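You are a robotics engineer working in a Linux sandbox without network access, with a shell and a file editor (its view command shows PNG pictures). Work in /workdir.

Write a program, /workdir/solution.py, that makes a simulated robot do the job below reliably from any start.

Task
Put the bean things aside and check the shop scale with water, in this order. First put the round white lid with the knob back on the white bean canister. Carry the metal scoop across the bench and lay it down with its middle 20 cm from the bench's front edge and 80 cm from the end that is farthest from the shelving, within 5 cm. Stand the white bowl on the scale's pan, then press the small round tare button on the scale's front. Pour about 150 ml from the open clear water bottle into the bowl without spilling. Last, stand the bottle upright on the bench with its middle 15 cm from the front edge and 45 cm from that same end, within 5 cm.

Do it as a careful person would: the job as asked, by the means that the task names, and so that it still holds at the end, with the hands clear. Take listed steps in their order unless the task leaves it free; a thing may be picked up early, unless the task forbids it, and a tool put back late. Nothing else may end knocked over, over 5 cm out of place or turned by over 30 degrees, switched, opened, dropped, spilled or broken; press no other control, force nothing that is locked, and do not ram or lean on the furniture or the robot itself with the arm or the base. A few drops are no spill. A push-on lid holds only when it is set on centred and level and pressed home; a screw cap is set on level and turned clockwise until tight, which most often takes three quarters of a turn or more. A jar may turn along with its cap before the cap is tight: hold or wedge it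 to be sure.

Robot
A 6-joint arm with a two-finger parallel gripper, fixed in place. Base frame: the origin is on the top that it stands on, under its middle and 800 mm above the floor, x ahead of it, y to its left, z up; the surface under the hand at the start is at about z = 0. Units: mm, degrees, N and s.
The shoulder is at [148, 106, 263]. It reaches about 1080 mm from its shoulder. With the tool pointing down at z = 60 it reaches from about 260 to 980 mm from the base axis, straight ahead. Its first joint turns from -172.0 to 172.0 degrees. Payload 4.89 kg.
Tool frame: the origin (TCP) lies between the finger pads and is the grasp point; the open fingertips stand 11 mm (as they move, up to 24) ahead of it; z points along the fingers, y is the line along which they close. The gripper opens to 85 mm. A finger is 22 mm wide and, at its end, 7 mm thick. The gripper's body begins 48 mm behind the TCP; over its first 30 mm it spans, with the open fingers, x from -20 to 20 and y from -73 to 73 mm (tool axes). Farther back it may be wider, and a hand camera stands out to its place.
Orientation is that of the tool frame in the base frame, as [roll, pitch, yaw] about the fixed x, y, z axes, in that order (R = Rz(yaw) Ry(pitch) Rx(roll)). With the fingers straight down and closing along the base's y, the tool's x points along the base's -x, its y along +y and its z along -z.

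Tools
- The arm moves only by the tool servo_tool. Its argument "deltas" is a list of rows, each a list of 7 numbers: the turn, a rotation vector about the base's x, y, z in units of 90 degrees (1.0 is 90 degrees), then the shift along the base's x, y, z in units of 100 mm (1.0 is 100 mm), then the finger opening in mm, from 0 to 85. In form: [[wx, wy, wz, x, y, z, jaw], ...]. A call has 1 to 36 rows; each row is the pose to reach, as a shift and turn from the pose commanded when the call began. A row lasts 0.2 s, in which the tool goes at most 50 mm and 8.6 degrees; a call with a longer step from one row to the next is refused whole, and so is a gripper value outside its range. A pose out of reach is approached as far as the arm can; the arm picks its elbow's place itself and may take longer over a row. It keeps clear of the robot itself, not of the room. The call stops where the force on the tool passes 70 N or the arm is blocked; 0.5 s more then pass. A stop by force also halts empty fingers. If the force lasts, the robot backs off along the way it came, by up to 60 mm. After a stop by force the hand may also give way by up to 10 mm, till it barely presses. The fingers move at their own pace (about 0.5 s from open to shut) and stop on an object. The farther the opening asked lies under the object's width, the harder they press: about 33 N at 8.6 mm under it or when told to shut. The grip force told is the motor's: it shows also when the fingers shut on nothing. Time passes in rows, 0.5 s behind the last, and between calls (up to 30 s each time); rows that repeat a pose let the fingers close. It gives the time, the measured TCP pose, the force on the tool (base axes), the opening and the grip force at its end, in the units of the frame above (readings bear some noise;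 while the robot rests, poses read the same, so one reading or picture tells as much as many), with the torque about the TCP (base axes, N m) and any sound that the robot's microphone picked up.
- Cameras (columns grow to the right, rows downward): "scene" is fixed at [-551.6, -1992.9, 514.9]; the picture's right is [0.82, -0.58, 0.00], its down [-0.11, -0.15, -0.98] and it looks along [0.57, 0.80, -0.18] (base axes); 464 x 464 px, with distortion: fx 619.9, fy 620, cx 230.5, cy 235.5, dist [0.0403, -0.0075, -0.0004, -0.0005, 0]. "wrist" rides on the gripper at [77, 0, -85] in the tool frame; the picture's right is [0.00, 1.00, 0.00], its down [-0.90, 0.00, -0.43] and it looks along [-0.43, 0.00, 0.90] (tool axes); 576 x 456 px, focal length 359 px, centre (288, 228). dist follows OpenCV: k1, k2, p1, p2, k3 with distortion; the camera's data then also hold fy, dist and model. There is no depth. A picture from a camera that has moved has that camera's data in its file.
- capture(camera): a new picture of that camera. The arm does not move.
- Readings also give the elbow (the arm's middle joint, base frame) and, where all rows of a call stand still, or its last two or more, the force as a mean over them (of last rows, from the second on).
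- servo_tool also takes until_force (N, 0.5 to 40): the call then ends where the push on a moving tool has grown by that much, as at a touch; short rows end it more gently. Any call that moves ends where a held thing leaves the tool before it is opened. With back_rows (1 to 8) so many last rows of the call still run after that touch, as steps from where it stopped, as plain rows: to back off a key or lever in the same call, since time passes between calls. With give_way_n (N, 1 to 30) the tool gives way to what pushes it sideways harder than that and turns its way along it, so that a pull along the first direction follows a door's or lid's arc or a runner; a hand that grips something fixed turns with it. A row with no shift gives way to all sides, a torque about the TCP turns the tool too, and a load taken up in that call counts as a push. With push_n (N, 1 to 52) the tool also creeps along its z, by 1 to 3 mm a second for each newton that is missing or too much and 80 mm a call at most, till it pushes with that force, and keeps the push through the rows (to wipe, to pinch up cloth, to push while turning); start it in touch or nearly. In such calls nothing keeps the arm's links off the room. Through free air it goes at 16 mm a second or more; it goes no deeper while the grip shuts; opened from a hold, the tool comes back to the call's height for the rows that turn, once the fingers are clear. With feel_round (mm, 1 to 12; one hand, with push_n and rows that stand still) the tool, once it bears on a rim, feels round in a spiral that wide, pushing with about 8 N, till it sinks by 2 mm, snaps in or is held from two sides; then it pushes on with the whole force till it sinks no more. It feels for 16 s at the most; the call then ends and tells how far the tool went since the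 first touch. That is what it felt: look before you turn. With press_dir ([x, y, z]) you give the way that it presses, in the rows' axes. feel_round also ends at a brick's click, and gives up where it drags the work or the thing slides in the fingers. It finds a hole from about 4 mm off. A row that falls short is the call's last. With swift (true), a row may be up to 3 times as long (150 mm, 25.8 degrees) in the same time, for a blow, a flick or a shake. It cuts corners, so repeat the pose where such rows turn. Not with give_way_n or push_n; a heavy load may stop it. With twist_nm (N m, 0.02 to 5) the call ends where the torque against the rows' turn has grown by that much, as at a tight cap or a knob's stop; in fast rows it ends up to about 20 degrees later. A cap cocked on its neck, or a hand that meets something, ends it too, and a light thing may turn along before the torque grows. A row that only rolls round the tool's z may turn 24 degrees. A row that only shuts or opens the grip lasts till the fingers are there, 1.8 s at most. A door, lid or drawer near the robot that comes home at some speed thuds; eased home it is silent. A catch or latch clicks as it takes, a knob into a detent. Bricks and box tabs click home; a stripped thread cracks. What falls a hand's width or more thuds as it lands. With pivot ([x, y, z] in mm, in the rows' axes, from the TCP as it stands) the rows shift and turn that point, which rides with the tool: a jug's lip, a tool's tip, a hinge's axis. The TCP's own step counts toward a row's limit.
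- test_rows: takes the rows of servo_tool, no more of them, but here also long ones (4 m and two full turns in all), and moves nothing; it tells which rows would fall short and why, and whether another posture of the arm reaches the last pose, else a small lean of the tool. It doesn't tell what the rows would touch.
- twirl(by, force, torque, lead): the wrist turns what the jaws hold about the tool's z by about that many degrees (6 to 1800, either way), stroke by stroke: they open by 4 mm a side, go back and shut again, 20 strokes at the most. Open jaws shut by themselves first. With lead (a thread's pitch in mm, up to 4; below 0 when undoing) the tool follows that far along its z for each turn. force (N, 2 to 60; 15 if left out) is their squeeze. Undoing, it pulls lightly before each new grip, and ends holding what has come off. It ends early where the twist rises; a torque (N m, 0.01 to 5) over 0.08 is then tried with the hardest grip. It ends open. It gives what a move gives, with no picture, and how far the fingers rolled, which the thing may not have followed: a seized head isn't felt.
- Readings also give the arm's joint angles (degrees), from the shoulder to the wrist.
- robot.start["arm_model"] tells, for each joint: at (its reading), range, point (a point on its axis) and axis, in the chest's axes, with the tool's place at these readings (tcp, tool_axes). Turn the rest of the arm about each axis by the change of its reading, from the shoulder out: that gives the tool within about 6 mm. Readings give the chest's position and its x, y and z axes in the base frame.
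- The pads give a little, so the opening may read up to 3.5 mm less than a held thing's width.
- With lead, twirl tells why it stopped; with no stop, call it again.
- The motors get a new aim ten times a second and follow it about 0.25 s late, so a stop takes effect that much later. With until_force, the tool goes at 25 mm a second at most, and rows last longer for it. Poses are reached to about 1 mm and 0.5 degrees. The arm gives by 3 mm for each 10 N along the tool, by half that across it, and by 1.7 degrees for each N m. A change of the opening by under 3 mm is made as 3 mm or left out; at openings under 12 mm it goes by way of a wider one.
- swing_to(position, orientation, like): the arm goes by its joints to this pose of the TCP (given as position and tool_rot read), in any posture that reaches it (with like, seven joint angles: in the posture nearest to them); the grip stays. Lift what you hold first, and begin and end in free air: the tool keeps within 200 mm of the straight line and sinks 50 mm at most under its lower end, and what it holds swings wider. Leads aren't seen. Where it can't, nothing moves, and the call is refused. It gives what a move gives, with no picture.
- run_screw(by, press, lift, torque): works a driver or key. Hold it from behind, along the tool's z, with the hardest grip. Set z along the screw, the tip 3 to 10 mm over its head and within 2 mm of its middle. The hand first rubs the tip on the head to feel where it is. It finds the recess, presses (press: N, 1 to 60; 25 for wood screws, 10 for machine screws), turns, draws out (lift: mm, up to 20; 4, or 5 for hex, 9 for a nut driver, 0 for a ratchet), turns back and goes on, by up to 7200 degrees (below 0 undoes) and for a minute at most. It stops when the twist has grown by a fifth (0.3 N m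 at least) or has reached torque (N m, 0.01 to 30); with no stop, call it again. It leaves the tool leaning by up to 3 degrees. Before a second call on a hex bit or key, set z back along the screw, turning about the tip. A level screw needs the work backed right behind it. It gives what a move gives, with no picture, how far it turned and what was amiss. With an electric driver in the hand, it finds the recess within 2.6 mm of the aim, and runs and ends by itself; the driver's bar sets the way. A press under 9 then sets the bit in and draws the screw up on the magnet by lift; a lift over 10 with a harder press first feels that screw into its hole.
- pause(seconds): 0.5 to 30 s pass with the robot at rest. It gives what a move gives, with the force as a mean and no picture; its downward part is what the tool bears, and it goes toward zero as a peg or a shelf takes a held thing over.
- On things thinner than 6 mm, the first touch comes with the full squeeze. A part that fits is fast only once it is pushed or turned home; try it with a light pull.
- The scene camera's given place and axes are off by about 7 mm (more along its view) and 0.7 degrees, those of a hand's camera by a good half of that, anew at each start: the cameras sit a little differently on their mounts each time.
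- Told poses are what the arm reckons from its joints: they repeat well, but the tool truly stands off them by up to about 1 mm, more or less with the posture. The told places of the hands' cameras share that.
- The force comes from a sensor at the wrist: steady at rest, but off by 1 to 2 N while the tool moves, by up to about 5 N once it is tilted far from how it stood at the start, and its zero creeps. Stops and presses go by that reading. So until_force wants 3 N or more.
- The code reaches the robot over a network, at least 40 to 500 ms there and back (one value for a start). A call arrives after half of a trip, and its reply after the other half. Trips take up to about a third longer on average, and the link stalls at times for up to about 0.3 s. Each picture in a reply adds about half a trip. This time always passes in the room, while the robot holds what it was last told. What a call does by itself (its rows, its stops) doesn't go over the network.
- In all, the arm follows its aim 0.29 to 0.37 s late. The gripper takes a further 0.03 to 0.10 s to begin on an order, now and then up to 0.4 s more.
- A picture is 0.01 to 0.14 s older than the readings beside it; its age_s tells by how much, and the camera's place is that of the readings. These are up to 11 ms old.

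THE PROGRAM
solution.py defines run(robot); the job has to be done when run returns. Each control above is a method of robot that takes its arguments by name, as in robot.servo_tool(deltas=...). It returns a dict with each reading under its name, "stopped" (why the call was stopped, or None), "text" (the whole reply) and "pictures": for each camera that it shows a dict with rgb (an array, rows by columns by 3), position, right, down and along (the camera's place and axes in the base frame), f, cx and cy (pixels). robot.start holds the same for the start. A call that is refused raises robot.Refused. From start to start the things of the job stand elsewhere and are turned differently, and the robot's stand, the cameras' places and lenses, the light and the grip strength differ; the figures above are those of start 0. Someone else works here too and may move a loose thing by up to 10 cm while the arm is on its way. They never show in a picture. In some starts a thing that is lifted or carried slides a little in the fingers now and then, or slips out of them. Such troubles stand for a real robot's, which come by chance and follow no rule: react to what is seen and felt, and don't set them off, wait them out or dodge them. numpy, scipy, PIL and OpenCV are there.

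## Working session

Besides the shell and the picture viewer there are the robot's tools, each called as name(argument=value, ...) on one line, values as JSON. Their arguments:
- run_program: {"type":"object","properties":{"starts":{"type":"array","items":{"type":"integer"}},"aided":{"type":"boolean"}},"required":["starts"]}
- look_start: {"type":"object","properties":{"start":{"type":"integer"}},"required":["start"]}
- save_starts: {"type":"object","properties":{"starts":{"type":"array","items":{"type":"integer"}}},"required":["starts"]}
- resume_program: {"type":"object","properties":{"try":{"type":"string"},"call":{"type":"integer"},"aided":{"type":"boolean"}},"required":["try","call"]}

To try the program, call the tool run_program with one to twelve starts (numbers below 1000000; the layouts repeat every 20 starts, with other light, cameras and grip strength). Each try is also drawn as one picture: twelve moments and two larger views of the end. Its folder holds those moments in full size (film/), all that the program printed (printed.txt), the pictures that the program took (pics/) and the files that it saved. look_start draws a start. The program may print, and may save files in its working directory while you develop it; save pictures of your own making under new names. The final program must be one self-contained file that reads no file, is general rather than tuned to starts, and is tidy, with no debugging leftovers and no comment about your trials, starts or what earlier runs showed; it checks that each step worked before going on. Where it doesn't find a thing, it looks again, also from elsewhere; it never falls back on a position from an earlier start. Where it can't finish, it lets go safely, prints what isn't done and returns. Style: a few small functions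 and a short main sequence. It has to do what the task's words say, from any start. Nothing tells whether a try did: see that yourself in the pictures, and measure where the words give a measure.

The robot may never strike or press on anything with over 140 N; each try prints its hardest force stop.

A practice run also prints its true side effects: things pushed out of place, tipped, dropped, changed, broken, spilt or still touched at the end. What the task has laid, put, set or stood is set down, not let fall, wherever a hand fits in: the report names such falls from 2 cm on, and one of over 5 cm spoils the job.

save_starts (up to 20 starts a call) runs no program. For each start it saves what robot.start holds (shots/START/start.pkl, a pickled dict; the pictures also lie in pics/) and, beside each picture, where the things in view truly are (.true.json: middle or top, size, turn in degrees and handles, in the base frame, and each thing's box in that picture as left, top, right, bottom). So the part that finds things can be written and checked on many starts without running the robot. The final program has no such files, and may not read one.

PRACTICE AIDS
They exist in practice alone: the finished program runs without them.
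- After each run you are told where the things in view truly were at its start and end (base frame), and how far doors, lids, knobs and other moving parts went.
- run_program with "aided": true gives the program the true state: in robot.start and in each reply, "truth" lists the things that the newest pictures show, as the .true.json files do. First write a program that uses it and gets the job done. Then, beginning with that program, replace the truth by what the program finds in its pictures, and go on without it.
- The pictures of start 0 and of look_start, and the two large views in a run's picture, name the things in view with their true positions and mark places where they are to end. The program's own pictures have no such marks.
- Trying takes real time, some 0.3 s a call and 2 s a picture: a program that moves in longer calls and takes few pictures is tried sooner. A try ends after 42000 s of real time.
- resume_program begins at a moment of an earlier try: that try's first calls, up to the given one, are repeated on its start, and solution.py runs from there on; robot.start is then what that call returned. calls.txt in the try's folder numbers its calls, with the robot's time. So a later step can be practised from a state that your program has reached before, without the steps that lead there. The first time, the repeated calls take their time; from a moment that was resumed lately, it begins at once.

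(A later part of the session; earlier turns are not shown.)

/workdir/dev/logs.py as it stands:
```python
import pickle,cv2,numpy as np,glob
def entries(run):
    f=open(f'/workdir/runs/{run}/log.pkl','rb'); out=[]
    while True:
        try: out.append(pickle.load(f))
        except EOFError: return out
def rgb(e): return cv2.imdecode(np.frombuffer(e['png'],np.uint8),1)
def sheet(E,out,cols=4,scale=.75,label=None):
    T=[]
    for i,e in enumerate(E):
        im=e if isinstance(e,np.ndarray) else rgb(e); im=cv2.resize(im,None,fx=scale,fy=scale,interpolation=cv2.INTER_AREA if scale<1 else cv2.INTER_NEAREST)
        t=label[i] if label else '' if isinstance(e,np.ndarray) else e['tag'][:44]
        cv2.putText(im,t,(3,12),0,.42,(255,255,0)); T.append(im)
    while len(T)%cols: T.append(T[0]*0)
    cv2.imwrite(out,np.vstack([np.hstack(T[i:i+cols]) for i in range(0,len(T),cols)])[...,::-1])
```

run_program(starts=[221,226,227,229,232,235], aided=true)

```text
start 221: the program ran to its end; ended at 382 s after 180 calls; force stops 0; side effects: none; picture: runs/018_start221/film.png
truly, at the start (base frame, mm): bean canister middle [371.0, -250.0, 60.0], turned -45.0 degrees; flour scoop middle [499.0, -880.0, 21.0], turned -29.0 degrees; packing bench top top [267.0, -256.0, 0.0], turned -45.0 degrees; cereal bowl middle [516.0, -366.0, 34.0], turned 13.0 degrees; shop scale pan top [859.0, -526.0, 105.0], turned -45.0 degrees; water bottle middle [220.0, -544.0, 107.0], turned -149.0 degrees; price checker switch middle [595.0, -144.0, 284.0], turned to -7.0 degrees (shut -7.0, open 7.0); lid middle [299.0, -143.0, 22.0], turned -45.0 degrees; lid middle [142.0, -212.0, 7.0], turned -45.0 degrees; rubber stamp middle [439.0, -537.0, 39.0], turned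 -45.0 degrees; plastic bag middle [432.0, 7.0, 12.0], its own corners [[510.0, -166.0, 20.0], [614.0, -46.0, 24.0], [315.0, 189.0, 11.0], [232.0, 103.0, 18.0]], 68% lying open; lid middle [728.0, -290.0, 59.0], turned 45.0 degrees
truly, at the end (base frame, mm): bean canister middle [370.0, -251.0, 60.0], turned -44.0 degrees; flour scoop middle [107.0, -402.0, 21.0], turned -97.0 degrees; packing bench top top [267.0, -256.0, 0.0], turned -45.0 degrees; cereal bowl middle [844.0, -524.0, 139.0], turned 3.0 degrees; water bottle middle [325.0, -680.0, 107.0], turned -19.0 degrees; rubber stamp middle [439.0, -537.0, 39.0], turned -45.0 degrees; ink pad middle [537.0, -622.0, 8.0], turned -45.0 degrees
truly, parts that move: price checker switch turns from -7 (shut) to 7 (open) degrees: -7 at the start, -7 to -7 on the way, -7 at the end; shop scale tare button slides from 0 (shut) to 2 (open) mm: -0 at the start, -0 to 0.6 on the way, -0 at the end; left packing bench drawer slides from 0 (shut) to 620 (open) mm: 0 at the start, 0 to 0 on the way, 0 at the end; right packing bench drawer slides from 0 (shut) to 620 (open) mm: 0 at the start, 0 to 0 on the way, 0 at the end; top steel chest drawer slides from 0 (shut) to 455 (open) mm: 0 at the start, 0 to 0 on the way, 0 at the end
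lid0.98/2 lid0.97/2 lid0.89/2 inhand [-1.5 -0.5 -2.2] 0.47 touch 4.9
sco0.42/1 sco0.38/0 sco0.20/7 While carrying the scoop across: stopped in row 10: the held thing left the tool; the commanded pose is now the measured one.
sco0.48/1 sco0.44/2 sco0.50/3 touch -0.8
bow0.99/0 bow0.91/1 bow0.86/1 touch 6.4
0 g 0 g bot0.33/6 bot0.36/14 bot0.36/14 tilt 82.0 0 g touch 3.3
The scale shows 150 g.

start 226: the program ran to its end; ended at 305 s after 178 calls; force stops 1, the hardest at 72 N; side effects: none; picture: runs/018_start226/film.png
truly, at the start (base frame, mm): bean canister middle [436.0, -288.0, 60.0], turned 97.0 degrees; flour scoop middle [517.0, -881.0, 21.0], turned -108.0 degrees; packing bench top top [267.0, -256.0, 0.0], turned -45.0 degrees; cereal bowl middle [594.0, -410.0, 34.0], turned -45.0 degrees; shop scale pan top [859.0, -526.0, 105.0], turned -45.0 degrees; water bottle middle [199.0, -582.0, 107.0], turned 93.0 degrees
truly, at the end (base frame, mm): bean canister middle [436.0, -288.0, 60.0], turned 97.0 degrees; flour scoop middle [124.0, -402.0, 21.0], turned -126.0 degrees; packing bench top top [267.0, -256.0, 0.0], turned -45.0 degrees; cereal bowl middle [846.0, -524.0, 139.0], turned -57.0 degrees; water bottle middle [332.0, -686.0, 107.0], turned 128.0 degrees; rubber stamp middle [439.0, -537.0, 39.0], turned -45.0 degrees; ink pad middle [537.0, -622.0, 8.0], turned -45.0 degrees
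truly, parts that move: shop scale tare button slides from 0 (shut) to 2 (open) mm: -0 at the start, -0 to 0.3 on the way, -0 at the end; price checker switch turns from -7 (shut) to 7 (open) degrees: -7 at the start, -7 to -7 on the way, -7 at the end; left packing bench drawer slides from 0 (shut) to 620 (open) mm: 0 at the start, 0 to 0 on the way, 0 at the end; right packing bench drawer slides from 0 (shut) to 620 (open) mm: 0 at the start, 0 to 0 on the way, 0 at the end; top steel chest drawer slides from 0 (shut) to 455 (open) mm: 0 at the start, 0 to 0 on the way, 0 at the end
lid0.98/0 lid0.96/0 lid0.89/1 While putting the lid on the canister: stopped in row 2: the force on the tool passed its limit at 72 N (the readings are from after the stop); the commanded pose is now the measured one.
lid0.98/1 lid0.96/1 lid0.86/1 inhand [ 0.5 -2.  -5.2] 0.4 touch 15.9
sco0.44/1 sco0.32/2 sco0.09/2 touch -2.6
bow1.00/0 bow0.96/1 bow0.89/0 touch 4.8
0 g 0 g bot0.20/4 bot0.36/14 bot0.36/14 tilt 82.0 0 g touch 2.4
The scale shows 150 g.

start 227: the program ran to its end; ended at 311 s after 159 calls; force stops 0; side effects: none; picture: runs/018_start227/film.png
truly, at the start (base frame, mm): bean canister middle [480.0, 57.0, 60.0], turned 158.0 degrees; flour scoop middle [937.0, -219.0, 21.0], turned 48.0 degrees; packing bench top top [370.0, 58.0, 0.0], turned 0.0 degrees; cereal bowl middle [710.0, 180.0, 34.0], turned 0.0 degrees; shop scale pan top [980.0, 285.0, 105.0], turned 0.0 degrees; shop scale tare button middle [1040.0, 121.0, 64.0], slid to -0.0 (shut 0.0, open 2.0); water bottle middle [648.0, 49.0, 107.0], turned -108.0 degrees; price checker switch middle [523.0, 369.0, 284.0], turned to -7.0 degrees (shut -7.0, open 7.0); lid middle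 [720.0, 360.0, 59.0], turned 90.0 degrees; food box middle [720.0, 360.0, 30.0], turned 90.0 degrees; lid middle [313.0, 160.0, 22.0], turned 0.0 degrees; plastic bag middle [301.0, 361.0, 12.0], its own corners [[478.0, 293.0, 20.0], [467.0, 452.0, 24.0], [89.0, 407.0, 11.0], [92.0, 287.0, 18.0]], 68% lying open; rubber stamp middle [690.0, -20.0, 39.0], turned 0.0 degrees
truly, at the end (base frame, mm): bean canister middle [480.0, 57.0, 60.0], turned 159.0 degrees; flour scoop middle [357.0, -153.0, 21.0], turned -25.0 degrees; packing bench top top [370.0, 58.0, 0.0], turned 0.0 degrees; cereal bowl middle [964.0, 279.0, 139.0], turned 45.0 degrees; water bottle middle [709.0, -197.0, 107.0], turned -10.0 degrees; rubber stamp middle [690.0, -20.0, 39.0], turned 0.0 degrees; ink pad middle [820.0, -10.0, 8.0], turned 0.0 degrees; lid middle [480.0, 57.0, 128.0], turned -25.0 degrees
truly, parts that move: shop scale tare button slides from 0 (shut) to 2 (open) mm: -0 at the start, -0 to 0.3 on the way, -0 at the end; price checker switch turns from -7 (shut) to 7 (open) degrees: -7 at the start, -7 to -7 on the way, -7 at the end; left packing bench drawer slides from 0 (shut) to 620 (open) mm: 0 at the start, 0 to 0 on the way, 0 at the end; right packing bench drawer slides from 0 (shut) to 620 (open) mm: 0 at the start, 0 to 0 on the way, 0 at the end; top steel chest drawer slides from 0 (shut) to 455 (open) mm: 0 at the start, 0 to 0 on the way, 0 at the end
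lid0.99/2 lid0.98/2 lid0.38/2 inhand [ 2.5  0.5 -4.5] 0.19 touch 11.2
sco0.43/5 sco0.39/6 sco0.44/4 touch -0.6
bow0.99/1 bow0.92/1 bow0.87/4 touch 0.6
0 g 0 g bot0.23/4 bot0.36/14 bot0.36/14 tilt 82.0 0 g touch 1.1
The scale shows 150 g.

start 229: the program ran to its end; ended at 277 s after 151 calls; force stops 0; side effects: none; picture: runs/018_start229/film.png
truly, at the start (base frame, mm): bean canister middle [449.0, -220.0, 60.0], turned 136.0 degrees; flour scoop middle [518.0, -875.0, 21.0], turned -92.0 degrees; packing bench top top [267.0, -256.0, 0.0], turned -45.0 degrees; cereal bowl middle [535.0, -387.0, 34.0], turned -70.0 degrees; shop scale pan top [859.0, -527.0, 105.0], turned -45.0 degrees; shop scale tare button middle [786.0, -685.0, 64.0], slid to -0.0 (shut 0.0, open 2.0); water bottle middle [245.0, -731.0, 107.0], turned -64.0 degrees; rubber stamp middle [438.0, -537.0, 39.0], turned -45.0 degrees
truly, at the end (base frame, mm): bean canister middle [449.0, -220.0, 60.0], turned 135.0 degrees; flour scoop middle [118.0, -404.0, 21.0], turned -127.0 degrees; packing bench top top [267.0, -256.0, 0.0], turned -45.0 degrees; cereal bowl middle [842.0, -522.0, 139.0], turned -63.0 degrees; water bottle middle [330.0, -685.0, 107.0], turned -55.0 degrees; rubber stamp middle [438.0, -537.0, 39.0], turned -45.0 degrees; ink pad middle [537.0, -622.0, 8.0], turned -45.0 degrees
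truly, parts that move: shop scale tare button slides from 0 (shut) to 2 (open) mm: -0 at the start, -0 to 1.3 on the way, -0 at the end; price checker switch turns from -7 (shut) to 7 (open) degrees: -7 at the start, -7 to -7 on the way, -7 at the end; left packing bench drawer slides from 0 (shut) to 620 (open) mm: 0 at the start, 0 to 0 on the way, 0 at the end; right packing bench drawer slides from 0 (shut) to 620 (open) mm: 0 at the start, 0 to 0 on the way, 0 at the end; top steel chest drawer slides from 0 (shut) to 455 (open) mm: 0 at the start, 0 to 0 on the way, 0 at the end
lid0.99/1 lid0.98/1 lid0.95/1 inhand [ 2.  -0.5 -5.2] 0.18 touch 1.6
sco0.44/1 sco0.39/2 sco0.18/7 touch -0.4
bow0.99/1 bow0.91/1 bow0.83/1 touch 0.4
0 g 0 g bot0.38/2 bot0.36/14 bot0.36/14 tilt 82.0 0 g touch 0.7
The scale shows 150 g.

start 232: the program ran to its end; ended at 264 s after 148 calls; force stops 0; side effects: water broken; picture: runs/018_start232/film.png
truly, at the start (base frame, mm): bean canister middle [501.0, -225.0, 60.0], turned -163.0 degrees; flour scoop middle [366.0, -724.0, 21.0], turned 147.0 degrees; packing bench top top [302.0, -221.0, 0.0], turned -45.0 degrees; cereal bowl middle [629.0, -375.0, 34.0], turned -45.0 degrees; shop scale pan top [894.0, -491.0, 105.0], turned -45.0 degrees; shop scale tare button middle [821.0, -650.0, 64.0], slid to -0.0 (shut 0.0, open 2.0); water bottle middle [395.0, -433.0, 107.0], turned 74.0 degrees; price checker switch middle [630.0, -109.0, 284.0], turned to -7.0 degrees (shut -7.0, open 7.0); rubber stamp middle [474.0, -502.0, 39.0], turned -45.0 degrees; lid middle [334.0, -108.0, 22.0], turned -45.0 degrees; lid middle [177.0, -177.0, 7.0], turned -45.0 degrees; lid middle [764.0, -255.0, 59.0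], turned 45.0 degrees; ink pad middle [573.0, -587.0, 8.0], turned -45.0 degrees
truly, at the end (base frame, mm): bean canister middle [501.0, -225.0, 60.0], turned -163.0 degrees; flour scoop middle [153.0, -364.0, 21.0], turned 60.0 degrees; packing bench top top [302.0, -221.0, 0.0], turned -45.0 degrees; cereal bowl middle [879.0, -488.0, 139.0], turned -56.0 degrees; shop scale tare button middle [821.0, -650.0, 64.0], slid to -0.0 (shut 0.0, open 2.0); water bottle middle [363.0, -645.0, 107.0], turned 4.0 degrees; rubber stamp middle [474.0, -502.0, 39.0], turned -45.0 degrees; ink pad middle [573.0, -587.0, 8.0], turned -45.0 degrees
truly, parts that move: shop scale tare button slides from 0 (shut) to 2 (open) mm: -0 at the start, -0 to 1.5 on the way, -0 at the end; price checker switch turns from -7 (shut) to 7 (open) degrees: -7 at the start, -7 to -7 on the way, -7 at the end; left packing bench drawer slides from 0 (shut) to 620 (open) mm: 0 at the start, 0 to 0 on the way, 0 at the end; right packing bench drawer slides from 0 (shut) to 620 (open) mm: 0 at the start, 0 to 0 on the way, 0 at the end; top steel chest drawer slides from 0 (shut) to 455 (open) mm: 0 at the start, 0 to 0 on the way, 0 at the end
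lid0.99/2 lid0.98/2 lid0.26/2 inhand [ 1.5  0.5 -5.2] 0.13 touch 0.1
sco0.37/5 sco0.44/2 sco0.53/5 touch 0.8
bow1.00/0 bow0.93/2 bow0.88/2 touch 0.6
0 g 0 g bot0.15/2 bot0.36/14 bot0.36/14 tilt 82.0 0 g touch 0.7
The scale shows 150 g.

start 235: the program ran to its end; ended at 334 s after 181 calls; force stops 0; side effects: none; picture: runs/018_start235/film.png
truly, at the start (base frame, mm): bean canister middle [406.0, -215.0, 60.0], turned -45.0 degrees; flour scoop middle [462.0, -901.0, 21.0], turned 137.0 degrees; packing bench top top [302.0, -221.0, 0.0], turned -45.0 degrees; cereal bowl middle [539.0, -331.0, 34.0], turned -34.0 degrees; shop scale pan top [895.0, -491.0, 105.0], turned -45.0 degrees; shop scale tare button middle [822.0, -649.0, 64.0], slid to -0.0 (shut 0.0, open 2.0); water bottle middle [188.0, -631.0, 107.0], turned -73.0 degrees; rubber stamp middle [474.0, -502.0, 39.0], turned -45.0 degrees; ink pad middle [573.0, -587.0, 8.0], turned -45.0 degrees; price checker switch middle [630.0, -109.0, 284.0], turned to -7.0 degrees (shut -7.0, open 7.0)
truly, at the end (base frame, mm): bean canister middle [406.0, -215.0, 60.0], turned -45.0 degrees; flour scoop middle [153.0, -364.0, 21.0], turned 60.0 degrees; packing bench top top [302.0, -221.0, 0.0], turned -45.0 degrees; cereal bowl middle [882.0, -486.0, 139.0], turned 15.0 degrees; water bottle middle [369.0, -649.0, 107.0], turned -45.0 degrees; rubber stamp middle [474.0, -502.0, 39.0], turned -45.0 degrees; ink pad middle [573.0, -587.0, 8.0], turned -45.0 degrees
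truly, parts that move: shop scale tare button slides from 0 (shut) to 2 (open) mm: -0 at the start, -0 to 1.6 on the way, -0 at the end; price checker switch turns from -7 (shut) to 7 (open) degrees: -7 at the start, -7 to -7 on the way, -7 at the end; left packing bench drawer slides from 0 (shut) to 620 (open) mm: 0 at the start, 0 to 0 on the way, 0 at the end; right packing bench drawer slides from 0 (shut) to 620 (open) mm: 0 at the start, 0 to 0 on the way, 0 at the end; top steel chest drawer slides from 0 (shut) to 455 (open) mm: 0 at the start, 0 to 0 on the way, 0 at the end
lid0.98/2 lid0.94/2 lid0.62/2 inhand [ 0.   0.  -0.8] 0.52 touch 0.0
sco0.37/2 sco0.17/2 sco0.53/4 touch -0.1
bow0.99/2 bow0.02/6 While standing the bowl on the scale: the bowl is no longer where it was.
bow0.99/2 bow0.96/2 bow0.91/2 touch 1.3
0 g 0 g bot0.33/2 bot0.36/14 bot0.36/14 tilt 82.0 0 g touch 1.2
The scale shows 150 g.
```

```bash
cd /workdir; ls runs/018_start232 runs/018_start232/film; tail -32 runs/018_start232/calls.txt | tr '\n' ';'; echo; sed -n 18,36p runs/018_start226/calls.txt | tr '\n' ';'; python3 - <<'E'
import sys; sys.path.insert(0,'/workdir/dev')
from logs import *
for r in ('018_start226','018_start232'):
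    E=entries(r); print([(i,e['tag'][:24],round(e['time']),e['jaw']) for i,e in enumerate(E) if (i<12 and r[-1]=='6') or (i>len(E)-9 and r[-1]=='2')])
E
```

```text
runs/018_start232:
calls.txt
film
film.png
log.pkl
pics
printed.txt
solution.py

runs/018_start232/film:
00_0s.png
01_18s.png
02_34s.png
03_55s.png
04_72s.png
05_94s.png
06_109s.png
07_133s.png
08_157s.png
09_186s.png
10_222s.png
11_264s.png
117 182.2 s test_rows;118 185.9 s servo_tool;119 186.0 s capture;120 186.1 s test_rows;121 191.2 s servo_tool;122 191.3 s capture;123 191.6 s test_rows;124 197.7 s servo_tool;125 197.7 s capture;126 206.3 s servo_tool;127 206.4 s capture;128 208.9 s servo_tool;129 209.0 s capture;130 210.8 s servo_tool;131 212.1 s servo_tool;132 215.6 s servo_tool;133 215.7 s test_rows;134 222.2 s servo_tool;135 228.2 s servo_tool;136 236.7 s pause;137 239.8 s servo_tool;138 239.9 s test_rows;139 245.6 s servo_tool;140 245.7 s capture;141 246.2 s test_rows;142 253.2 s servo_tool;143 255.9 s servo_tool;144 257.0 s servo_tool;145 260.5 s servo_tool;146 260.6 s test_rows;147 263.9 s servo_tool;148 264.0 s capture;
18 25.4 s capture;19 25.6 s test_rows;20 28.1 s servo_tool;21 28.1 s capture;22 30.4 s servo_tool;23 30.5 s capture;24 32.4 s servo_tool;25 32.5 s capture;26 33.4 s servo_tool;27 34.5 s servo_tool;28 38.2 s servo_tool;29 38.2 s test_rows;30 44.3 s servo_tool;31 44.3 s capture;32 46.1 s test_rows;33 49.2 s servo_tool;34 49.2 s capture;35 51.2 s test_rows;36 54.1 s servo_tool;[(0, 'find_bench', 6, 85.1), (1, 'find_bench', 10, 85.1), (2, 'survey<close_canister', 14, 85.1), (3, 'survey<close_canister', 18, 85.1), (4, 'glance:canister<inspect<', 24, 85.1), (5, 'glance:lid<inspect<take<', 25, 85.1), (6, 'glance:lid<check_place<t', 28, 49.9), (7, 'glance:lid<check_place<t', 30, 49.9), (8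, 'glance:lid<check_place<t', 32, 49.9), (9, 'survey<close_canister', 44, 85.1), (10, 'survey<close_canister', 49, 85.1), (11, 'glance:canister<inspect<', 54, 85.1)]
[(30, 'glance:bowl<inspect<pour', 182, 85.3), (31, 'read_scale<read_scale<po', 186, 85.3), (32, 'glance:bottle<inspect<ta', 191, 85.3), (33, 'glance:bottle<check_plac', 198, 85.3), (34, 'glance:bottle<check_plac', 206, 85.3), (35, 'glance:bottle<check_plac', 209, 85.3), (36, 'read_scale<read_scale<po', 246, 53.2), (37, 'glance:bottle<inspect<ca', 264, 85.3)]
```

View /workdir/runs/018_start232/film.png

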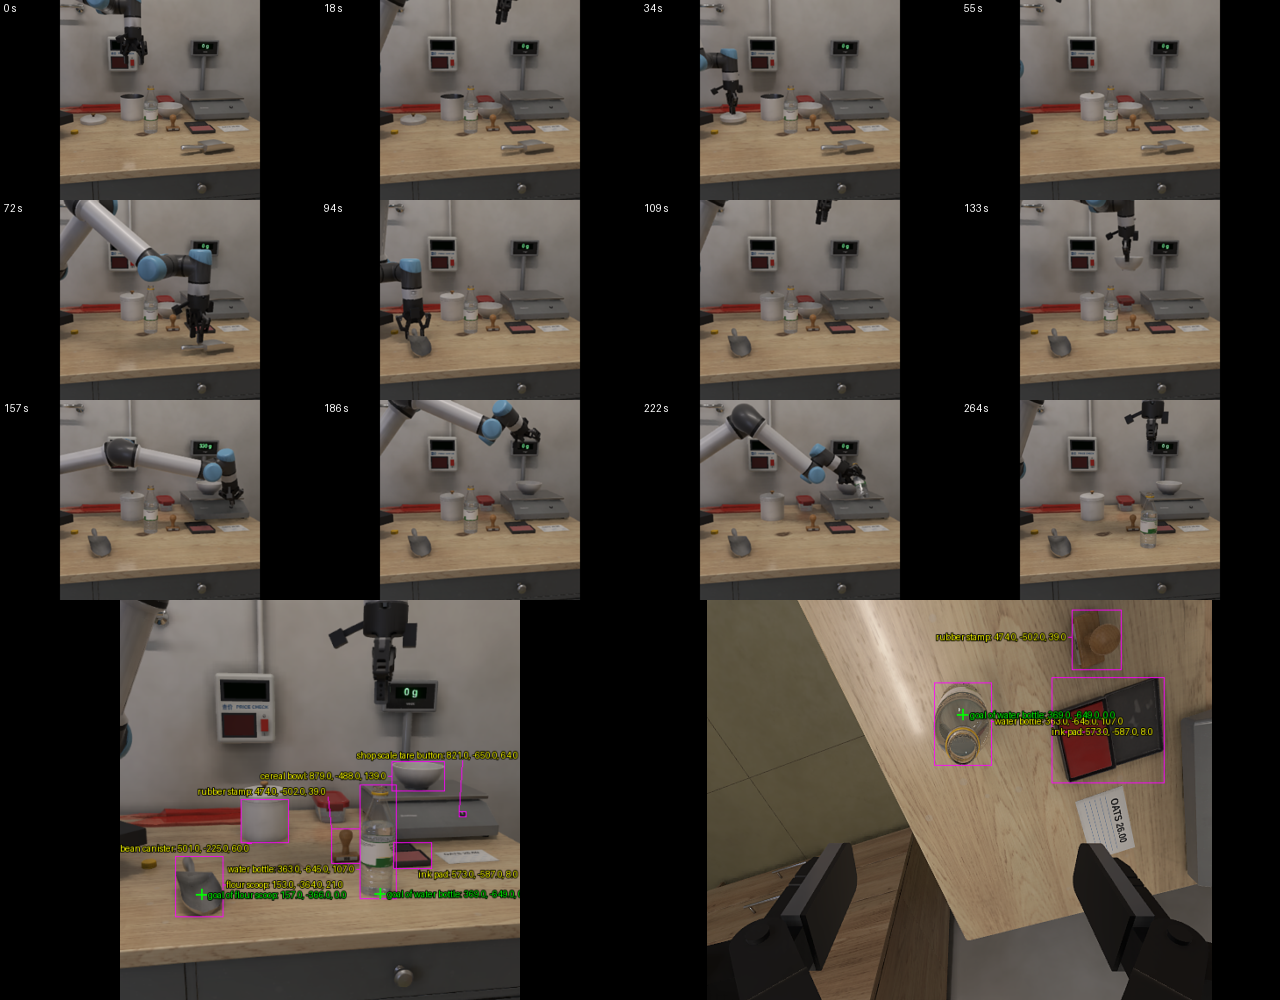

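```bash
cd /workdir; cat src/b_const.py; cat src/c_job.py
```

```text
Pour test (dev/e4.py+e5.py, runs/008,011): E=H+95, delta=70, th27, gz98, jaw 50 (opening 56.8, 20 N) worked without side effects. Force z varies +-0.4 N with posture (not smooth) => compare only at same pose. capture reply has no time_s. Bowl 4.3 N, rim grip opening ~5.
Display: 5 g steps, text centred, bold sans. start0 pour (hold ~6 s per step): 76:0 78:20 80:35 82:65 84:115 86:155 88:195. Force weighing is useless (+-0.5 N). => pour by display (scene cam; fallback wrist cam with bottle upright at TCP z415).
Design: rough frame from scene wood centroid -> wrist survey (2 vantage points) -> bench edges; calibrate wrist cam from fingertip corners; disc/ring templates on planes in wood-relative chroma; sphere clearance planner; guarded descents; verify+retry each step.
shots/0..59 saved (dev/viz.py: layout(s), start(s), grid, proj, load). Scene cams vary: wide-angle in 27,47 (display unreadable in 27), strong cast in 34, hidden by hand sometimes. Display text centre about (610,350,383). => scene reading when confident, else wrist.
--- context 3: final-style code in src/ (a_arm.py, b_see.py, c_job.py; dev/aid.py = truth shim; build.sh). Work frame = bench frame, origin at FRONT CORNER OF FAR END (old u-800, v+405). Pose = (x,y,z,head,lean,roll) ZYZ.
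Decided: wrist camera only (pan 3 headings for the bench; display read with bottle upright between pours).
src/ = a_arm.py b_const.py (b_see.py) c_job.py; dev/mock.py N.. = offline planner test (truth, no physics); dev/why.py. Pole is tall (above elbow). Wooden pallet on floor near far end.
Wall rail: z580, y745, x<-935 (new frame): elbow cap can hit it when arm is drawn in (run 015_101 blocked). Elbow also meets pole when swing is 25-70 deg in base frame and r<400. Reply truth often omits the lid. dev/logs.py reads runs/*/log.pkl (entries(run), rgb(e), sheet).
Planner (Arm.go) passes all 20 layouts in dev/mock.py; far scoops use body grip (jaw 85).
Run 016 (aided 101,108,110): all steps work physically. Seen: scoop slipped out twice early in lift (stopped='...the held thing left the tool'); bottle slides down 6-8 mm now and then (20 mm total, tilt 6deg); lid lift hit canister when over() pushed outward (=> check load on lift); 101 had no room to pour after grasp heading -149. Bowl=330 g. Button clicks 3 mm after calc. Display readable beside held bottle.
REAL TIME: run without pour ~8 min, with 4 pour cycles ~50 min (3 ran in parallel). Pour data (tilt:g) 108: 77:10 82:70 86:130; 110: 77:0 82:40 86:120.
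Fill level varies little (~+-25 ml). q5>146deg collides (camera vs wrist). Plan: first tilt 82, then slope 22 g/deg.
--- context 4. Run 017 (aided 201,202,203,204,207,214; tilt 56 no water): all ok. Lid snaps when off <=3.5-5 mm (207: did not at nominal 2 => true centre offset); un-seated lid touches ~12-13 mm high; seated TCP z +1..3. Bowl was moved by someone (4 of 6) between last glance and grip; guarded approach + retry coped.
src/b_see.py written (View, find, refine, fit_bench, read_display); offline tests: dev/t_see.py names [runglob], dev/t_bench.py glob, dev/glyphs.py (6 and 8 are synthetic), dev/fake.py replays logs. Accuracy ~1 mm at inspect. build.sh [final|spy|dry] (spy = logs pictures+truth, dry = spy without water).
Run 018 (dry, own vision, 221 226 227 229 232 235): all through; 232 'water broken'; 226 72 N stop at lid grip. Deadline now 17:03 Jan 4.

# ---------------------------------------------------------------- the things

SCOOP_GOAL = np.array([-800., 200., 0.])
BOTTLE_GOAL = np.array([-450., 150., 0.])
NUDGES = np.array([(0, 0), (1, 0), (-1, 0), (0, 1), (0, -1)])
WANTED, CLOSE_ENOUGH = 150, 12      # grams of water
FLOW = 22                           # grams that one more degree of tilt lets out of the bottle, at most
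FIRST_TILT, FIRST_YIELD = 82, 70    # a tilt that lets out about half of what is wanted, or less

# A thing's spot is (x, y, height of its foot, heading); the scale's lies under its tare button.
BUTTON, PAN, DISPLAY = np.array([[0., 0., 66.], [-71., 156., 105.], [-61., 286., 383.]])
PANEL = np.array([0., -.51, .86])
KNOB_HEIGHT, LID_SEAT, BOTTLE_LEAN = 39, 106, 63

# Blocks that enclose a thing: offset, half sides, corner radius, height.
OUTLINES = {
    'canister': [((0, 0), (0, 0), 64, 120)],
    'lid': [((0, 0), (0, 0), 66, 24), ((0, 0), (0, 0), 11, 44)],
    'scoop': [((0, 0), (75, 0), 38, 41)],
    'bowl': [((0, 0), (0, 0), 75, 68)],
    'bottle': [((0, 0), (0, 0), 32, 165), ((0, 0), (0, 0), 16, 213)],
    'stamp': [((0, 0), (0, 0), 22, 78)],
    'scale': [((-61, 305), (75, 25), 0, 430), ((-61, 170), (160, 125), 0, 105), ((-61, 10), (160, 40), 0, 66)],
}
# Balls that enclose a carried thing: x, y, z, radius.
BULKS = {
    'lid': [(*48 * toward(angle)[:2], 12, 19) for angle in range(0, 360, 30)],
    'scoop': [(x, 0, 20, 38) for x in (-72, -42, -12)] + [(x, 0, 25, 13) for x in (50, 75, 100)],
    'bowl': [(*55 * toward(angle)[:2], 52, 21) for angle in range(0, 360, 30)] + [(0, 0, 35, 42)],
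    'bottle': [(0, 0, z, 35) for z in (5, 40, 80, 120)] + [(0, 0, 160, 26), (0, 0, 200, 16)],
}
# The opening to ask for, and the least and most at which the thing is held.
GRIPS = {'lid': (0, 10, 26), 'scoop': (0, 9, 79), 'bowl': (0, 2, 14), 'bottle': (50, 53, 66)}
# Survey poses: distance from the arm's hub along the bench, y, z, heading, lean.
VANTAGES = [(340, 320, 560, 0, -18), (660, 280, 480, 0, -8), (520, 480, 500, 20, -10),
            (520, 150, 500, -20, -10), (330, 400, 500, 60, -10), (330, 250, 500, -60, -10)]


# ---------------------------------------------------------------- knowing where things are

def solids(things, *but):
    """What the arm has to keep clear of."""
    return [(spot[:2] + offset, spot[3], halves, radius, spot[2] + top)
            for name, spot in things.items() if name not in but for offset, halves, radius, top in OUTLINES[name]]


def visit(arm, things, vantage):
    ahead, y, z, heading, lean = vantage
    arm.go([(more / 5, 85, [pose_at((arm.hub[0] + ahead + more, y), z, heading, lean)])
            for more in (0, 40, 80, 120)], solids(things))


def survey(arm, things, *needed):
    """Look over the bench; from further places while a needed thing, or one in the arm's way, is missing."""
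    wanted, seen = {'bottle', *needed, *(set(OUTLINES) - set(things))}, {}
    for count, vantage in enumerate(VANTAGES):
        if count >= 2 and wanted <= set(seen):
            break
        visit(arm, things, vantage)
        view = View(arm)
        for name in OUTLINES:
            spot, score = find(view, name)
            if score > seen.get(name, 0):
                things[name], seen[name] = spot, score
    for name in set(needed) - set(seen):
        raise Trouble(f'the {name} cannot be seen')


def inspect(arm, things, name):
    """Look straight at a thing from above and return its spot."""
    for _ in range(3):
        if name not in things:
            survey(arm, things, name)
        spot = things[name]
        top, heading = spot[2] + OUTLINES[name][-1][-1], arm.facing(spot)
        z = max(TRAVEL, top + 160)
        back = {lean: toward(heading) * (z - top) * np.tan(np.radians(lean)) for lean in (0, -12, -24, 15, 30, 40)}
        arm.go([(abs(lean) / 2, 85, [pose_at(spot[:3] - back[lean], z, heading, lean)]) for lean in back], solids(things))
        found, score = find(View(arm), name, spot)
        if not score:
            survey(arm, things, name)
            continue
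        things[name] = found
        if apart(found, spot) < 30:
            return found
    raise Trouble(f'the {name} is not where it seemed to be')


def check_place(arm, name, spot):
    """Make sure that a thing is still where the hand is going, as far as the camera sees it."""
    _, score = refine(View(arm), name, spot)
    if score < LOOKS[name][2] / 3:
        raise Trouble(f'the {name} is no longer where it was')


# ---------------------------------------------------------------- taking and setting down

def take(arm, things, name, grasps):
    """Grip a thing and lift it. Returns where it stood and the pose it was gripped in."""
    spot = inspect(arm, things, name)
    bulk = [(*spot[:3] + turn(UP, spot[3]) @ ball[:3], ball[3]) for ball in BULKS[name]]
    above, near, hold = arm.go(grasps(arm, spot), solids(things, name), bulk)
    for pose in (near, hold):
        check_place(arm, name, spot)
        if arm.move(pose, until_force=7):
            raise Trouble(f'the hand touched something on its way to the {name}')
    check_place(arm, name, spot)
    arm.grip(GRIPS[name][0])
    check_hold(arm, name)
    arm.load, arm.taken_at = in_tool(bulk, hold), hold
    arm.move(shifted(hold, 15 * UP), pace=.2)
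    check_hold(arm, name)
    arm.move(above, arm.over(above), pace=.6)
    check_hold(arm, name)
    return spot, hold


def check_hold(arm, name):
    _, least, most = GRIPS[name]
    if not least < arm.reply['opening'] < most or arm.reply['gripper_force'] < 3:
        raise Trouble(f'the {name} is not in the fingers')


def lower(arm, pose):
    """Lower the load from just over a pose until it rests."""
    if not arm.move(shifted(pose, -15 * UP), pace=.2, until_force=4):
        raise Trouble('nothing was felt under the load')


def let_go(arm):
    """Open the fingers and draw the hand away."""
    arm.grip(arm.open_jaw)
    arm.load = []
    if arm.pose[2] < TRAVEL:
        away = shifted(arm.pose, -45 * axes_of(arm.pose)[:, 2] * (arm.pose[4] > 45) + 15 * UP)
        arm.move(away, shifted(away, 45 * UP), arm.over(shifted(away, 45 * UP)), pace=.7)


def placings(arm, spot, hold, goal, leeway=0):
    """Ways to set down at a goal the thing that was gripped at a spot, turned as it suits."""
    for heading in arm.facing(goal) + hold[5] + np.arange(-150, 151, 15):
        for nudge in np.unique(leeway * NUDGES, axis=0):
            place = goal + np.r_[nudge, 0] + turn(UP, heading - hold[3]) @ (hold[:3] - spot[:3])
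            cost = abs(heading - hold[5] - arm.facing(goal)) / 20 + np.hypot(*nudge) / 2
            yield cost, arm.open_jaw, [np.r_[place + rise * UP, heading, hold[4:]] for rise in (40, 0)]


def carry(arm, things, name, spot, hold, goal, leeway=0):
    """Set the held thing down at a goal and check that it is there."""
    others = solids(things, name, 'scale' if goal[2] > 0 else None)
    _, pose = arm.go(placings(arm, spot, hold, goal, leeway), others)
    lower(arm, pose)
    let_go(arm)
    things[name] = np.r_[goal, spot[3] + pose[3] - hold[3]]
    if apart(inspect(arm, things, name), goal) > 35 or things[name][2] != goal[2]:
        raise Trouble(f'the {name} is not at its place')


# ---------------------------------------------------------------- the lid, the scoop and the bowl

def lid_grasps(arm, spot):
    for swing in range(-90, 91, 15):
        for lean in (0, -12):
            hold = pose_at(spot, spot[2] + KNOB_HEIGHT, arm.facing(spot) + swing, lean)
            hold[:3] -= 12 * axes_of(hold)[:, 2]
            yield abs(swing) / 20 + abs(lean) / 2, 50, [shifted(hold, 70 * UP), shifted(hold, 30 * UP), hold]


def aim_lid(arm, things, spot, hold):
    """Bring the held lid to where one picture shows it and the canister. Returns the pose that seats it."""
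    goal = np.r_[things['canister'][:2], LID_SEAT]
    options = [(cost, jaw, [np.r_[goal + 14 * UP - axes_of(pose) @ (55, 0, 240), pose[3:]], over, pose])
               for cost, jaw, (over, pose) in placings(arm, spot, hold, goal)]
    look, _, pose = arm.go(options, solids(things, 'lid', 'canister'))
    view = View(arm)
    lid, _ = refine(view, 'lid', np.r_[goal + look[:3] - pose[:3], 0], rises=(-6, -3, 0, 3))
    view.hide(view.pixels(lid[:3] + ring(70, 15, 24)[:, :3]))
    canister, score = find(view, 'canister', things['canister'])
    if not score:
        raise Trouble('the canister is no longer where it was')
    things['canister'] = canister
    return np.r_[look[:2] + canister[:2] - lid[:2], pose[2:]]


def press_lid(arm, pose):
    """Set the lid on and press it, gently while it still rides on the rim. True if it snapped home."""
    arm.sounds = ''
    arm.move(shifted(pose, 30 * UP), pace=.6)
    lower(arm, pose)
    for _ in range(12):
        place, _ = arm.measured()
        if 'snap' in arm.sounds or arm.reply['force'][2] > (16 if place[2] > pose[2] + 8 else 45):
            break
        arm.move(np.r_[place - 2.5 * UP, pose[3:]])
    return 'snap' in arm.sounds


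def close_canister(arm, things):
    if 'snap' not in arm.sounds:
        survey(arm, things, 'lid')
        if 'canister' not in things or not things['lid'][2]:
            inspect(arm, things, 'canister')
        pose = aim_lid(arm, things, *take(arm, things, 'lid', lid_grasps))
        for nudge in 3.5 * NUDGES:
            if press_lid(arm, shifted(pose, np.r_[nudge, 0])):
                break
            arm.move(shifted(arm.pose, 25 * UP), pace=.5)
        else:
            raise Trouble('the lid does not go home')
        let_go(arm)
        things['lid'] = np.r_[things['canister'][:2], LID_SEAT, 0]
    if inspect(arm, things, 'lid')[2] != LID_SEAT:
        arm.sounds = ''
        raise Trouble('the lid is not on the canister')


def scoop_grasps(arm, spot):
    """By the handle, or across the body where the handle is hard to reach."""
    facing = arm.facing(spot)
    for along, jaw, cost in ((45, 45, 0), (-35, 85, 8)):
        for line in facing + wrap(spot[3] - facing + np.array([0, 180])):
            headings = (line, facing - 20, facing, facing + 20)
            for heading, lean in [(line, 0)] + [(heading, lean) for heading in headings for lean in (10, 20, 30, 40)]:
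                hold = pose_at(spot[:3] + along * toward(spot[3]), 32, heading, lean)
                hold[5] = heading - line + wrap(bearing(-toward(line) @ axes_of(hold)) - heading + line)
                _, across, back = -axes_of(hold).T
                if jaw * abs(across[2]) < 16:
                    yield (cost + lean / 3 + jaw * abs(across[2]) / 2 + abs(line - facing) / 30, jaw,
                           [shifted(hold, 90 * back), shifted(hold, 40 * back), hold])


def move_scoop(arm, things):
    survey(arm, things, 'scoop')
    spot, hold = take(arm, things, 'scoop', scoop_grasps)
    carry(arm, things, 'scoop', spot, hold, SCOOP_GOAL, leeway=20)


def bowl_grasps(arm, spot):
    """By the rim, with the fingers along the wall."""
    for heading in arm.facing(spot) + np.arange(-180, 181, 15):
        for roll in (-90, 90):
            hold = pose_at(spot[:3] - 73 * toward(heading), spot[2] + 68, heading, 18, roll)
            back = -axes_of(hold)[:, 2]
            yield (abs(heading - arm.facing(spot)) / 30 + abs(heading - roll - arm.facing(spot)) / 30, 40,
                   [shifted(hold, 40 * back + 50 * UP), shifted(hold, 40 * back), shifted(hold, 4 * back)])


def place_bowl(arm, things):
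    survey(arm, things, 'bowl')
    pan = inspect(arm, things, 'scale')[:3] + PAN
    spot, hold = take(arm, things, 'bowl', bowl_grasps)
    carry(arm, things, 'bowl', spot, hold, pan)


# ---------------------------------------------------------------- the scale and the water

def read_scale(arm, things, lean=BOTTLE_LEAN):
    """Go to where the hand's camera sees the display beside whatever is held, and read it."""
    display = things['scale'][:3] + DISPLAY
    for distance, aside in ((330, 27), (290, 27), (370, 30)):
        options = []
        for sight in (65, 55, 45):
            pose = pose_at(display, 0, sight - aside, lean)
            camera = display - distance * toward(sight)
            options.append((abs(sight - 65) / 3, 85, [np.r_[camera - axes_of(pose) @ CAMERA, pose[3:]]]))
        arm.go(options, solids(things, 'bottle' if arm.load else None))
        grams = read_display(View(arm), display)
        if grams is not None:
            return grams
    raise Trouble('the display cannot be read')


def presses(arm, button):
    """Ways to push the button in with the edge of the shut fingertips."""
    for heading in arm.facing(button) + np.arange(-10, 41, 10):
        for lean in (30, 40, 50):
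            pose = pose_at(button, 0, heading, lean)
            along = axes_of(pose)[:, 2]
            pose[5] = wrap(2 * bearing(np.cross(along, PANEL) @ axes_of(pose))) / 2
            pose[:3] = button - 24 * along + 7 * unit(PANEL - PANEL @ along * along)
            yield (60 * (1 + PANEL @ along), 0,
                   [shifted(pose, 60 * PANEL - 40 * along), shifted(pose, 15 * PANEL), shifted(pose, -10 * PANEL)])


def tare(arm, things):
    button = inspect(arm, things, 'scale')[:3] + BUTTON
    start, near, pressed = arm.go(presses(arm, button), solids(things, 'scale'))
    arm.move(near)
    arm.sounds = ''
    for force in (3, 6):
        if 'click' not in arm.sounds:
            arm.move(pressed, pace=.15, until_force=force)
    arm.move(near, start)
    if read_scale(arm, things) != 0:
        raise Trouble('the scale does not show zero')


def bottle_grasps(arm, spot):
    """From the side, round the label."""
    for swing in range(-135, 136, 15):
        for lean, short in ((BOTTLE_LEAN, 6), (55, 10)):
            heading = arm.facing(spot) + swing
            hold = pose_at(spot[:3] - short * toward(heading), 98, heading, lean)
            near = shifted(hold, -45 * toward(heading))
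            yield abs(swing) / 20 + BOTTLE_LEAN - lean, 85, [shifted(near, 195 * UP), near, hold]


def pouring(bowl, spot, hold, direction, askew):
    """The tool's pose as a function of the bottle's tilt, with the lip kept over the bowl."""
    upright = axes_of(pose_at(bowl, 0, direction - askew, hold[4]))
    lip = 12 * toward(direction) + turn(UP, direction - askew - hold[3]) @ (spot[:3] + 212 * UP - hold[:3])

    def at(tilt):
        back = np.interp(tilt, (0, 50), (130, 20))
        rise = np.interp(tilt, (0, 50, 60, 75, 85, 95), (245, 163, 145, 122, 108, 100))
        tip = turn(toward(direction + 90), tilt)
        return pose_of(bowl[:3] + rise * UP - back * toward(direction) - tip @ lip, tip @ upright)
    return at


def pour_once(arm, things, spot, hold, tilt):
    """Tip the bottle slowly to a tilt, let it run out to that level, and tip it back."""
    ways = {(direction, askew): pouring(things['bowl'], spot, hold, direction, askew)
            for direction in (95, 85, 75, 65) for askew in (70, 60, 80)}
    options = [(abs(direction - 95) / 3 + abs(askew - 70) / 3, 64, [at(t) for t in (40, 60, 78, 95)])
               for (direction, askew), at in ways.items()]
    route = arm.go(options, solids(things, 'bottle', 'bowl'))
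    at = next(at for at, (_, _, option) in zip(ways.values(), options) if option is route)
    tilts = np.r_[np.linspace(40, tilt - 12, 12)[1:], np.linspace(tilt - 12, tilt, 16)[1:]]
    try:
        arm.follow([at(t) for t in tilts])
        arm.robot.pause(seconds=8)
    finally:
        reached = min(tilts, key=lambda t: abs(at(t) - arm.pose).sum())
        arm.follow([at(t) for t in np.linspace(reached, 40, 13)[1:]])
    check_hold(arm, 'bottle')


def pour(arm, things):
    """Pour in portions, each sized by what the scale shows, and stand the bottle down."""
    survey(arm, things, 'bottle')
    if inspect(arm, things, 'bowl')[2] != PAN[2]:
        raise Trouble('the bowl is not on the pan')
    grams = read_scale(arm, things)
    spot, hold = take(arm, things, 'bottle', bottle_grasps)
    tilt = FIRST_TILT + max(grams - FIRST_YIELD, 0) / FLOW
    while grams < WANTED - CLOSE_ENOUGH:
        if tilt > 100:
            raise Trouble('no more water comes')
        pour_once(arm, things, spot, hold, tilt)
        grams = read_scale(arm, things, hold[4])
        tilt += min(WANTED - grams, 100) / FLOW
    carry(arm, things, 'bottle', spot, hold, BOTTLE_GOAL, leeway=20)
    print(f'The scale shows {grams} g.')


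# ---------------------------------------------------------------- the job

def find_bench(arm, things):
    """Pan until the bench's front edge shows, then look along it for the far corner."""
    facing, out = arm.facing(arm.pose), min(apart(arm.pose, arm.hub), 420)
    for heading in facing + np.array([0, -30, -60, 30]):
        if arm.origin.any():
            break
        place = arm.hub + out * toward(heading)
        if arm.pose[2] < 550:
            arm.move(pose_at(place, max(arm.pose[2], TRAVEL), arm.pose[3]))
        arm.move(pose_at(place, 560, heading, -8))
        arm.set_frame(*fit_bench(View(arm)) or (np.zeros(3), 0))
    if not arm.origin.any():
        raise Trouble('the front edge cannot be seen')
    for ahead, y in ((660, 240), (700, 180), (740, 120)):
        visit(arm, things, (ahead, y, 480, 0, -8))
        fit = fit_bench(View(arm))
        if fit:
            return arm.set_frame(*fit)
    raise Trouble('the far corner cannot be seen')


def recover(arm):
    """Put back what is still held, open the hand and raise it."""
    try:
        if arm.load and arm.grip(arm.jaw) > arm.jaw + 2:
            arm.go([(0, 0, [shifted(arm.taken_at, 40 * UP)])], [])
            lower(arm, arm.taken_at)
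        let_go(arm)
    except (Trouble, arm.robot.Refused) as trouble:
        print(f'While clearing the hand: {trouble}.')


STEPS = [(find_bench, 'finding the bench'), (close_canister, 'putting the lid on the canister'),
         (move_scoop, 'carrying the scoop across'), (place_bowl, 'standing the bowl on the scale'),
         (tare, 'taring the scale'), (pour, 'pouring the water and standing the bottle down')]


def run(robot):
    arm, things = Arm(robot), {}
    for number, (step, title) in enumerate(STEPS):
        for _ in range(6):
            try:
                step(arm, things)
                break
            except (Trouble, robot.Refused) as trouble:
                print(f'While {title}: {trouble}.')
                recover(arm)
        else:
            print('Not done:', '; '.join(title for _, title in STEPS[number:]))
            return
```

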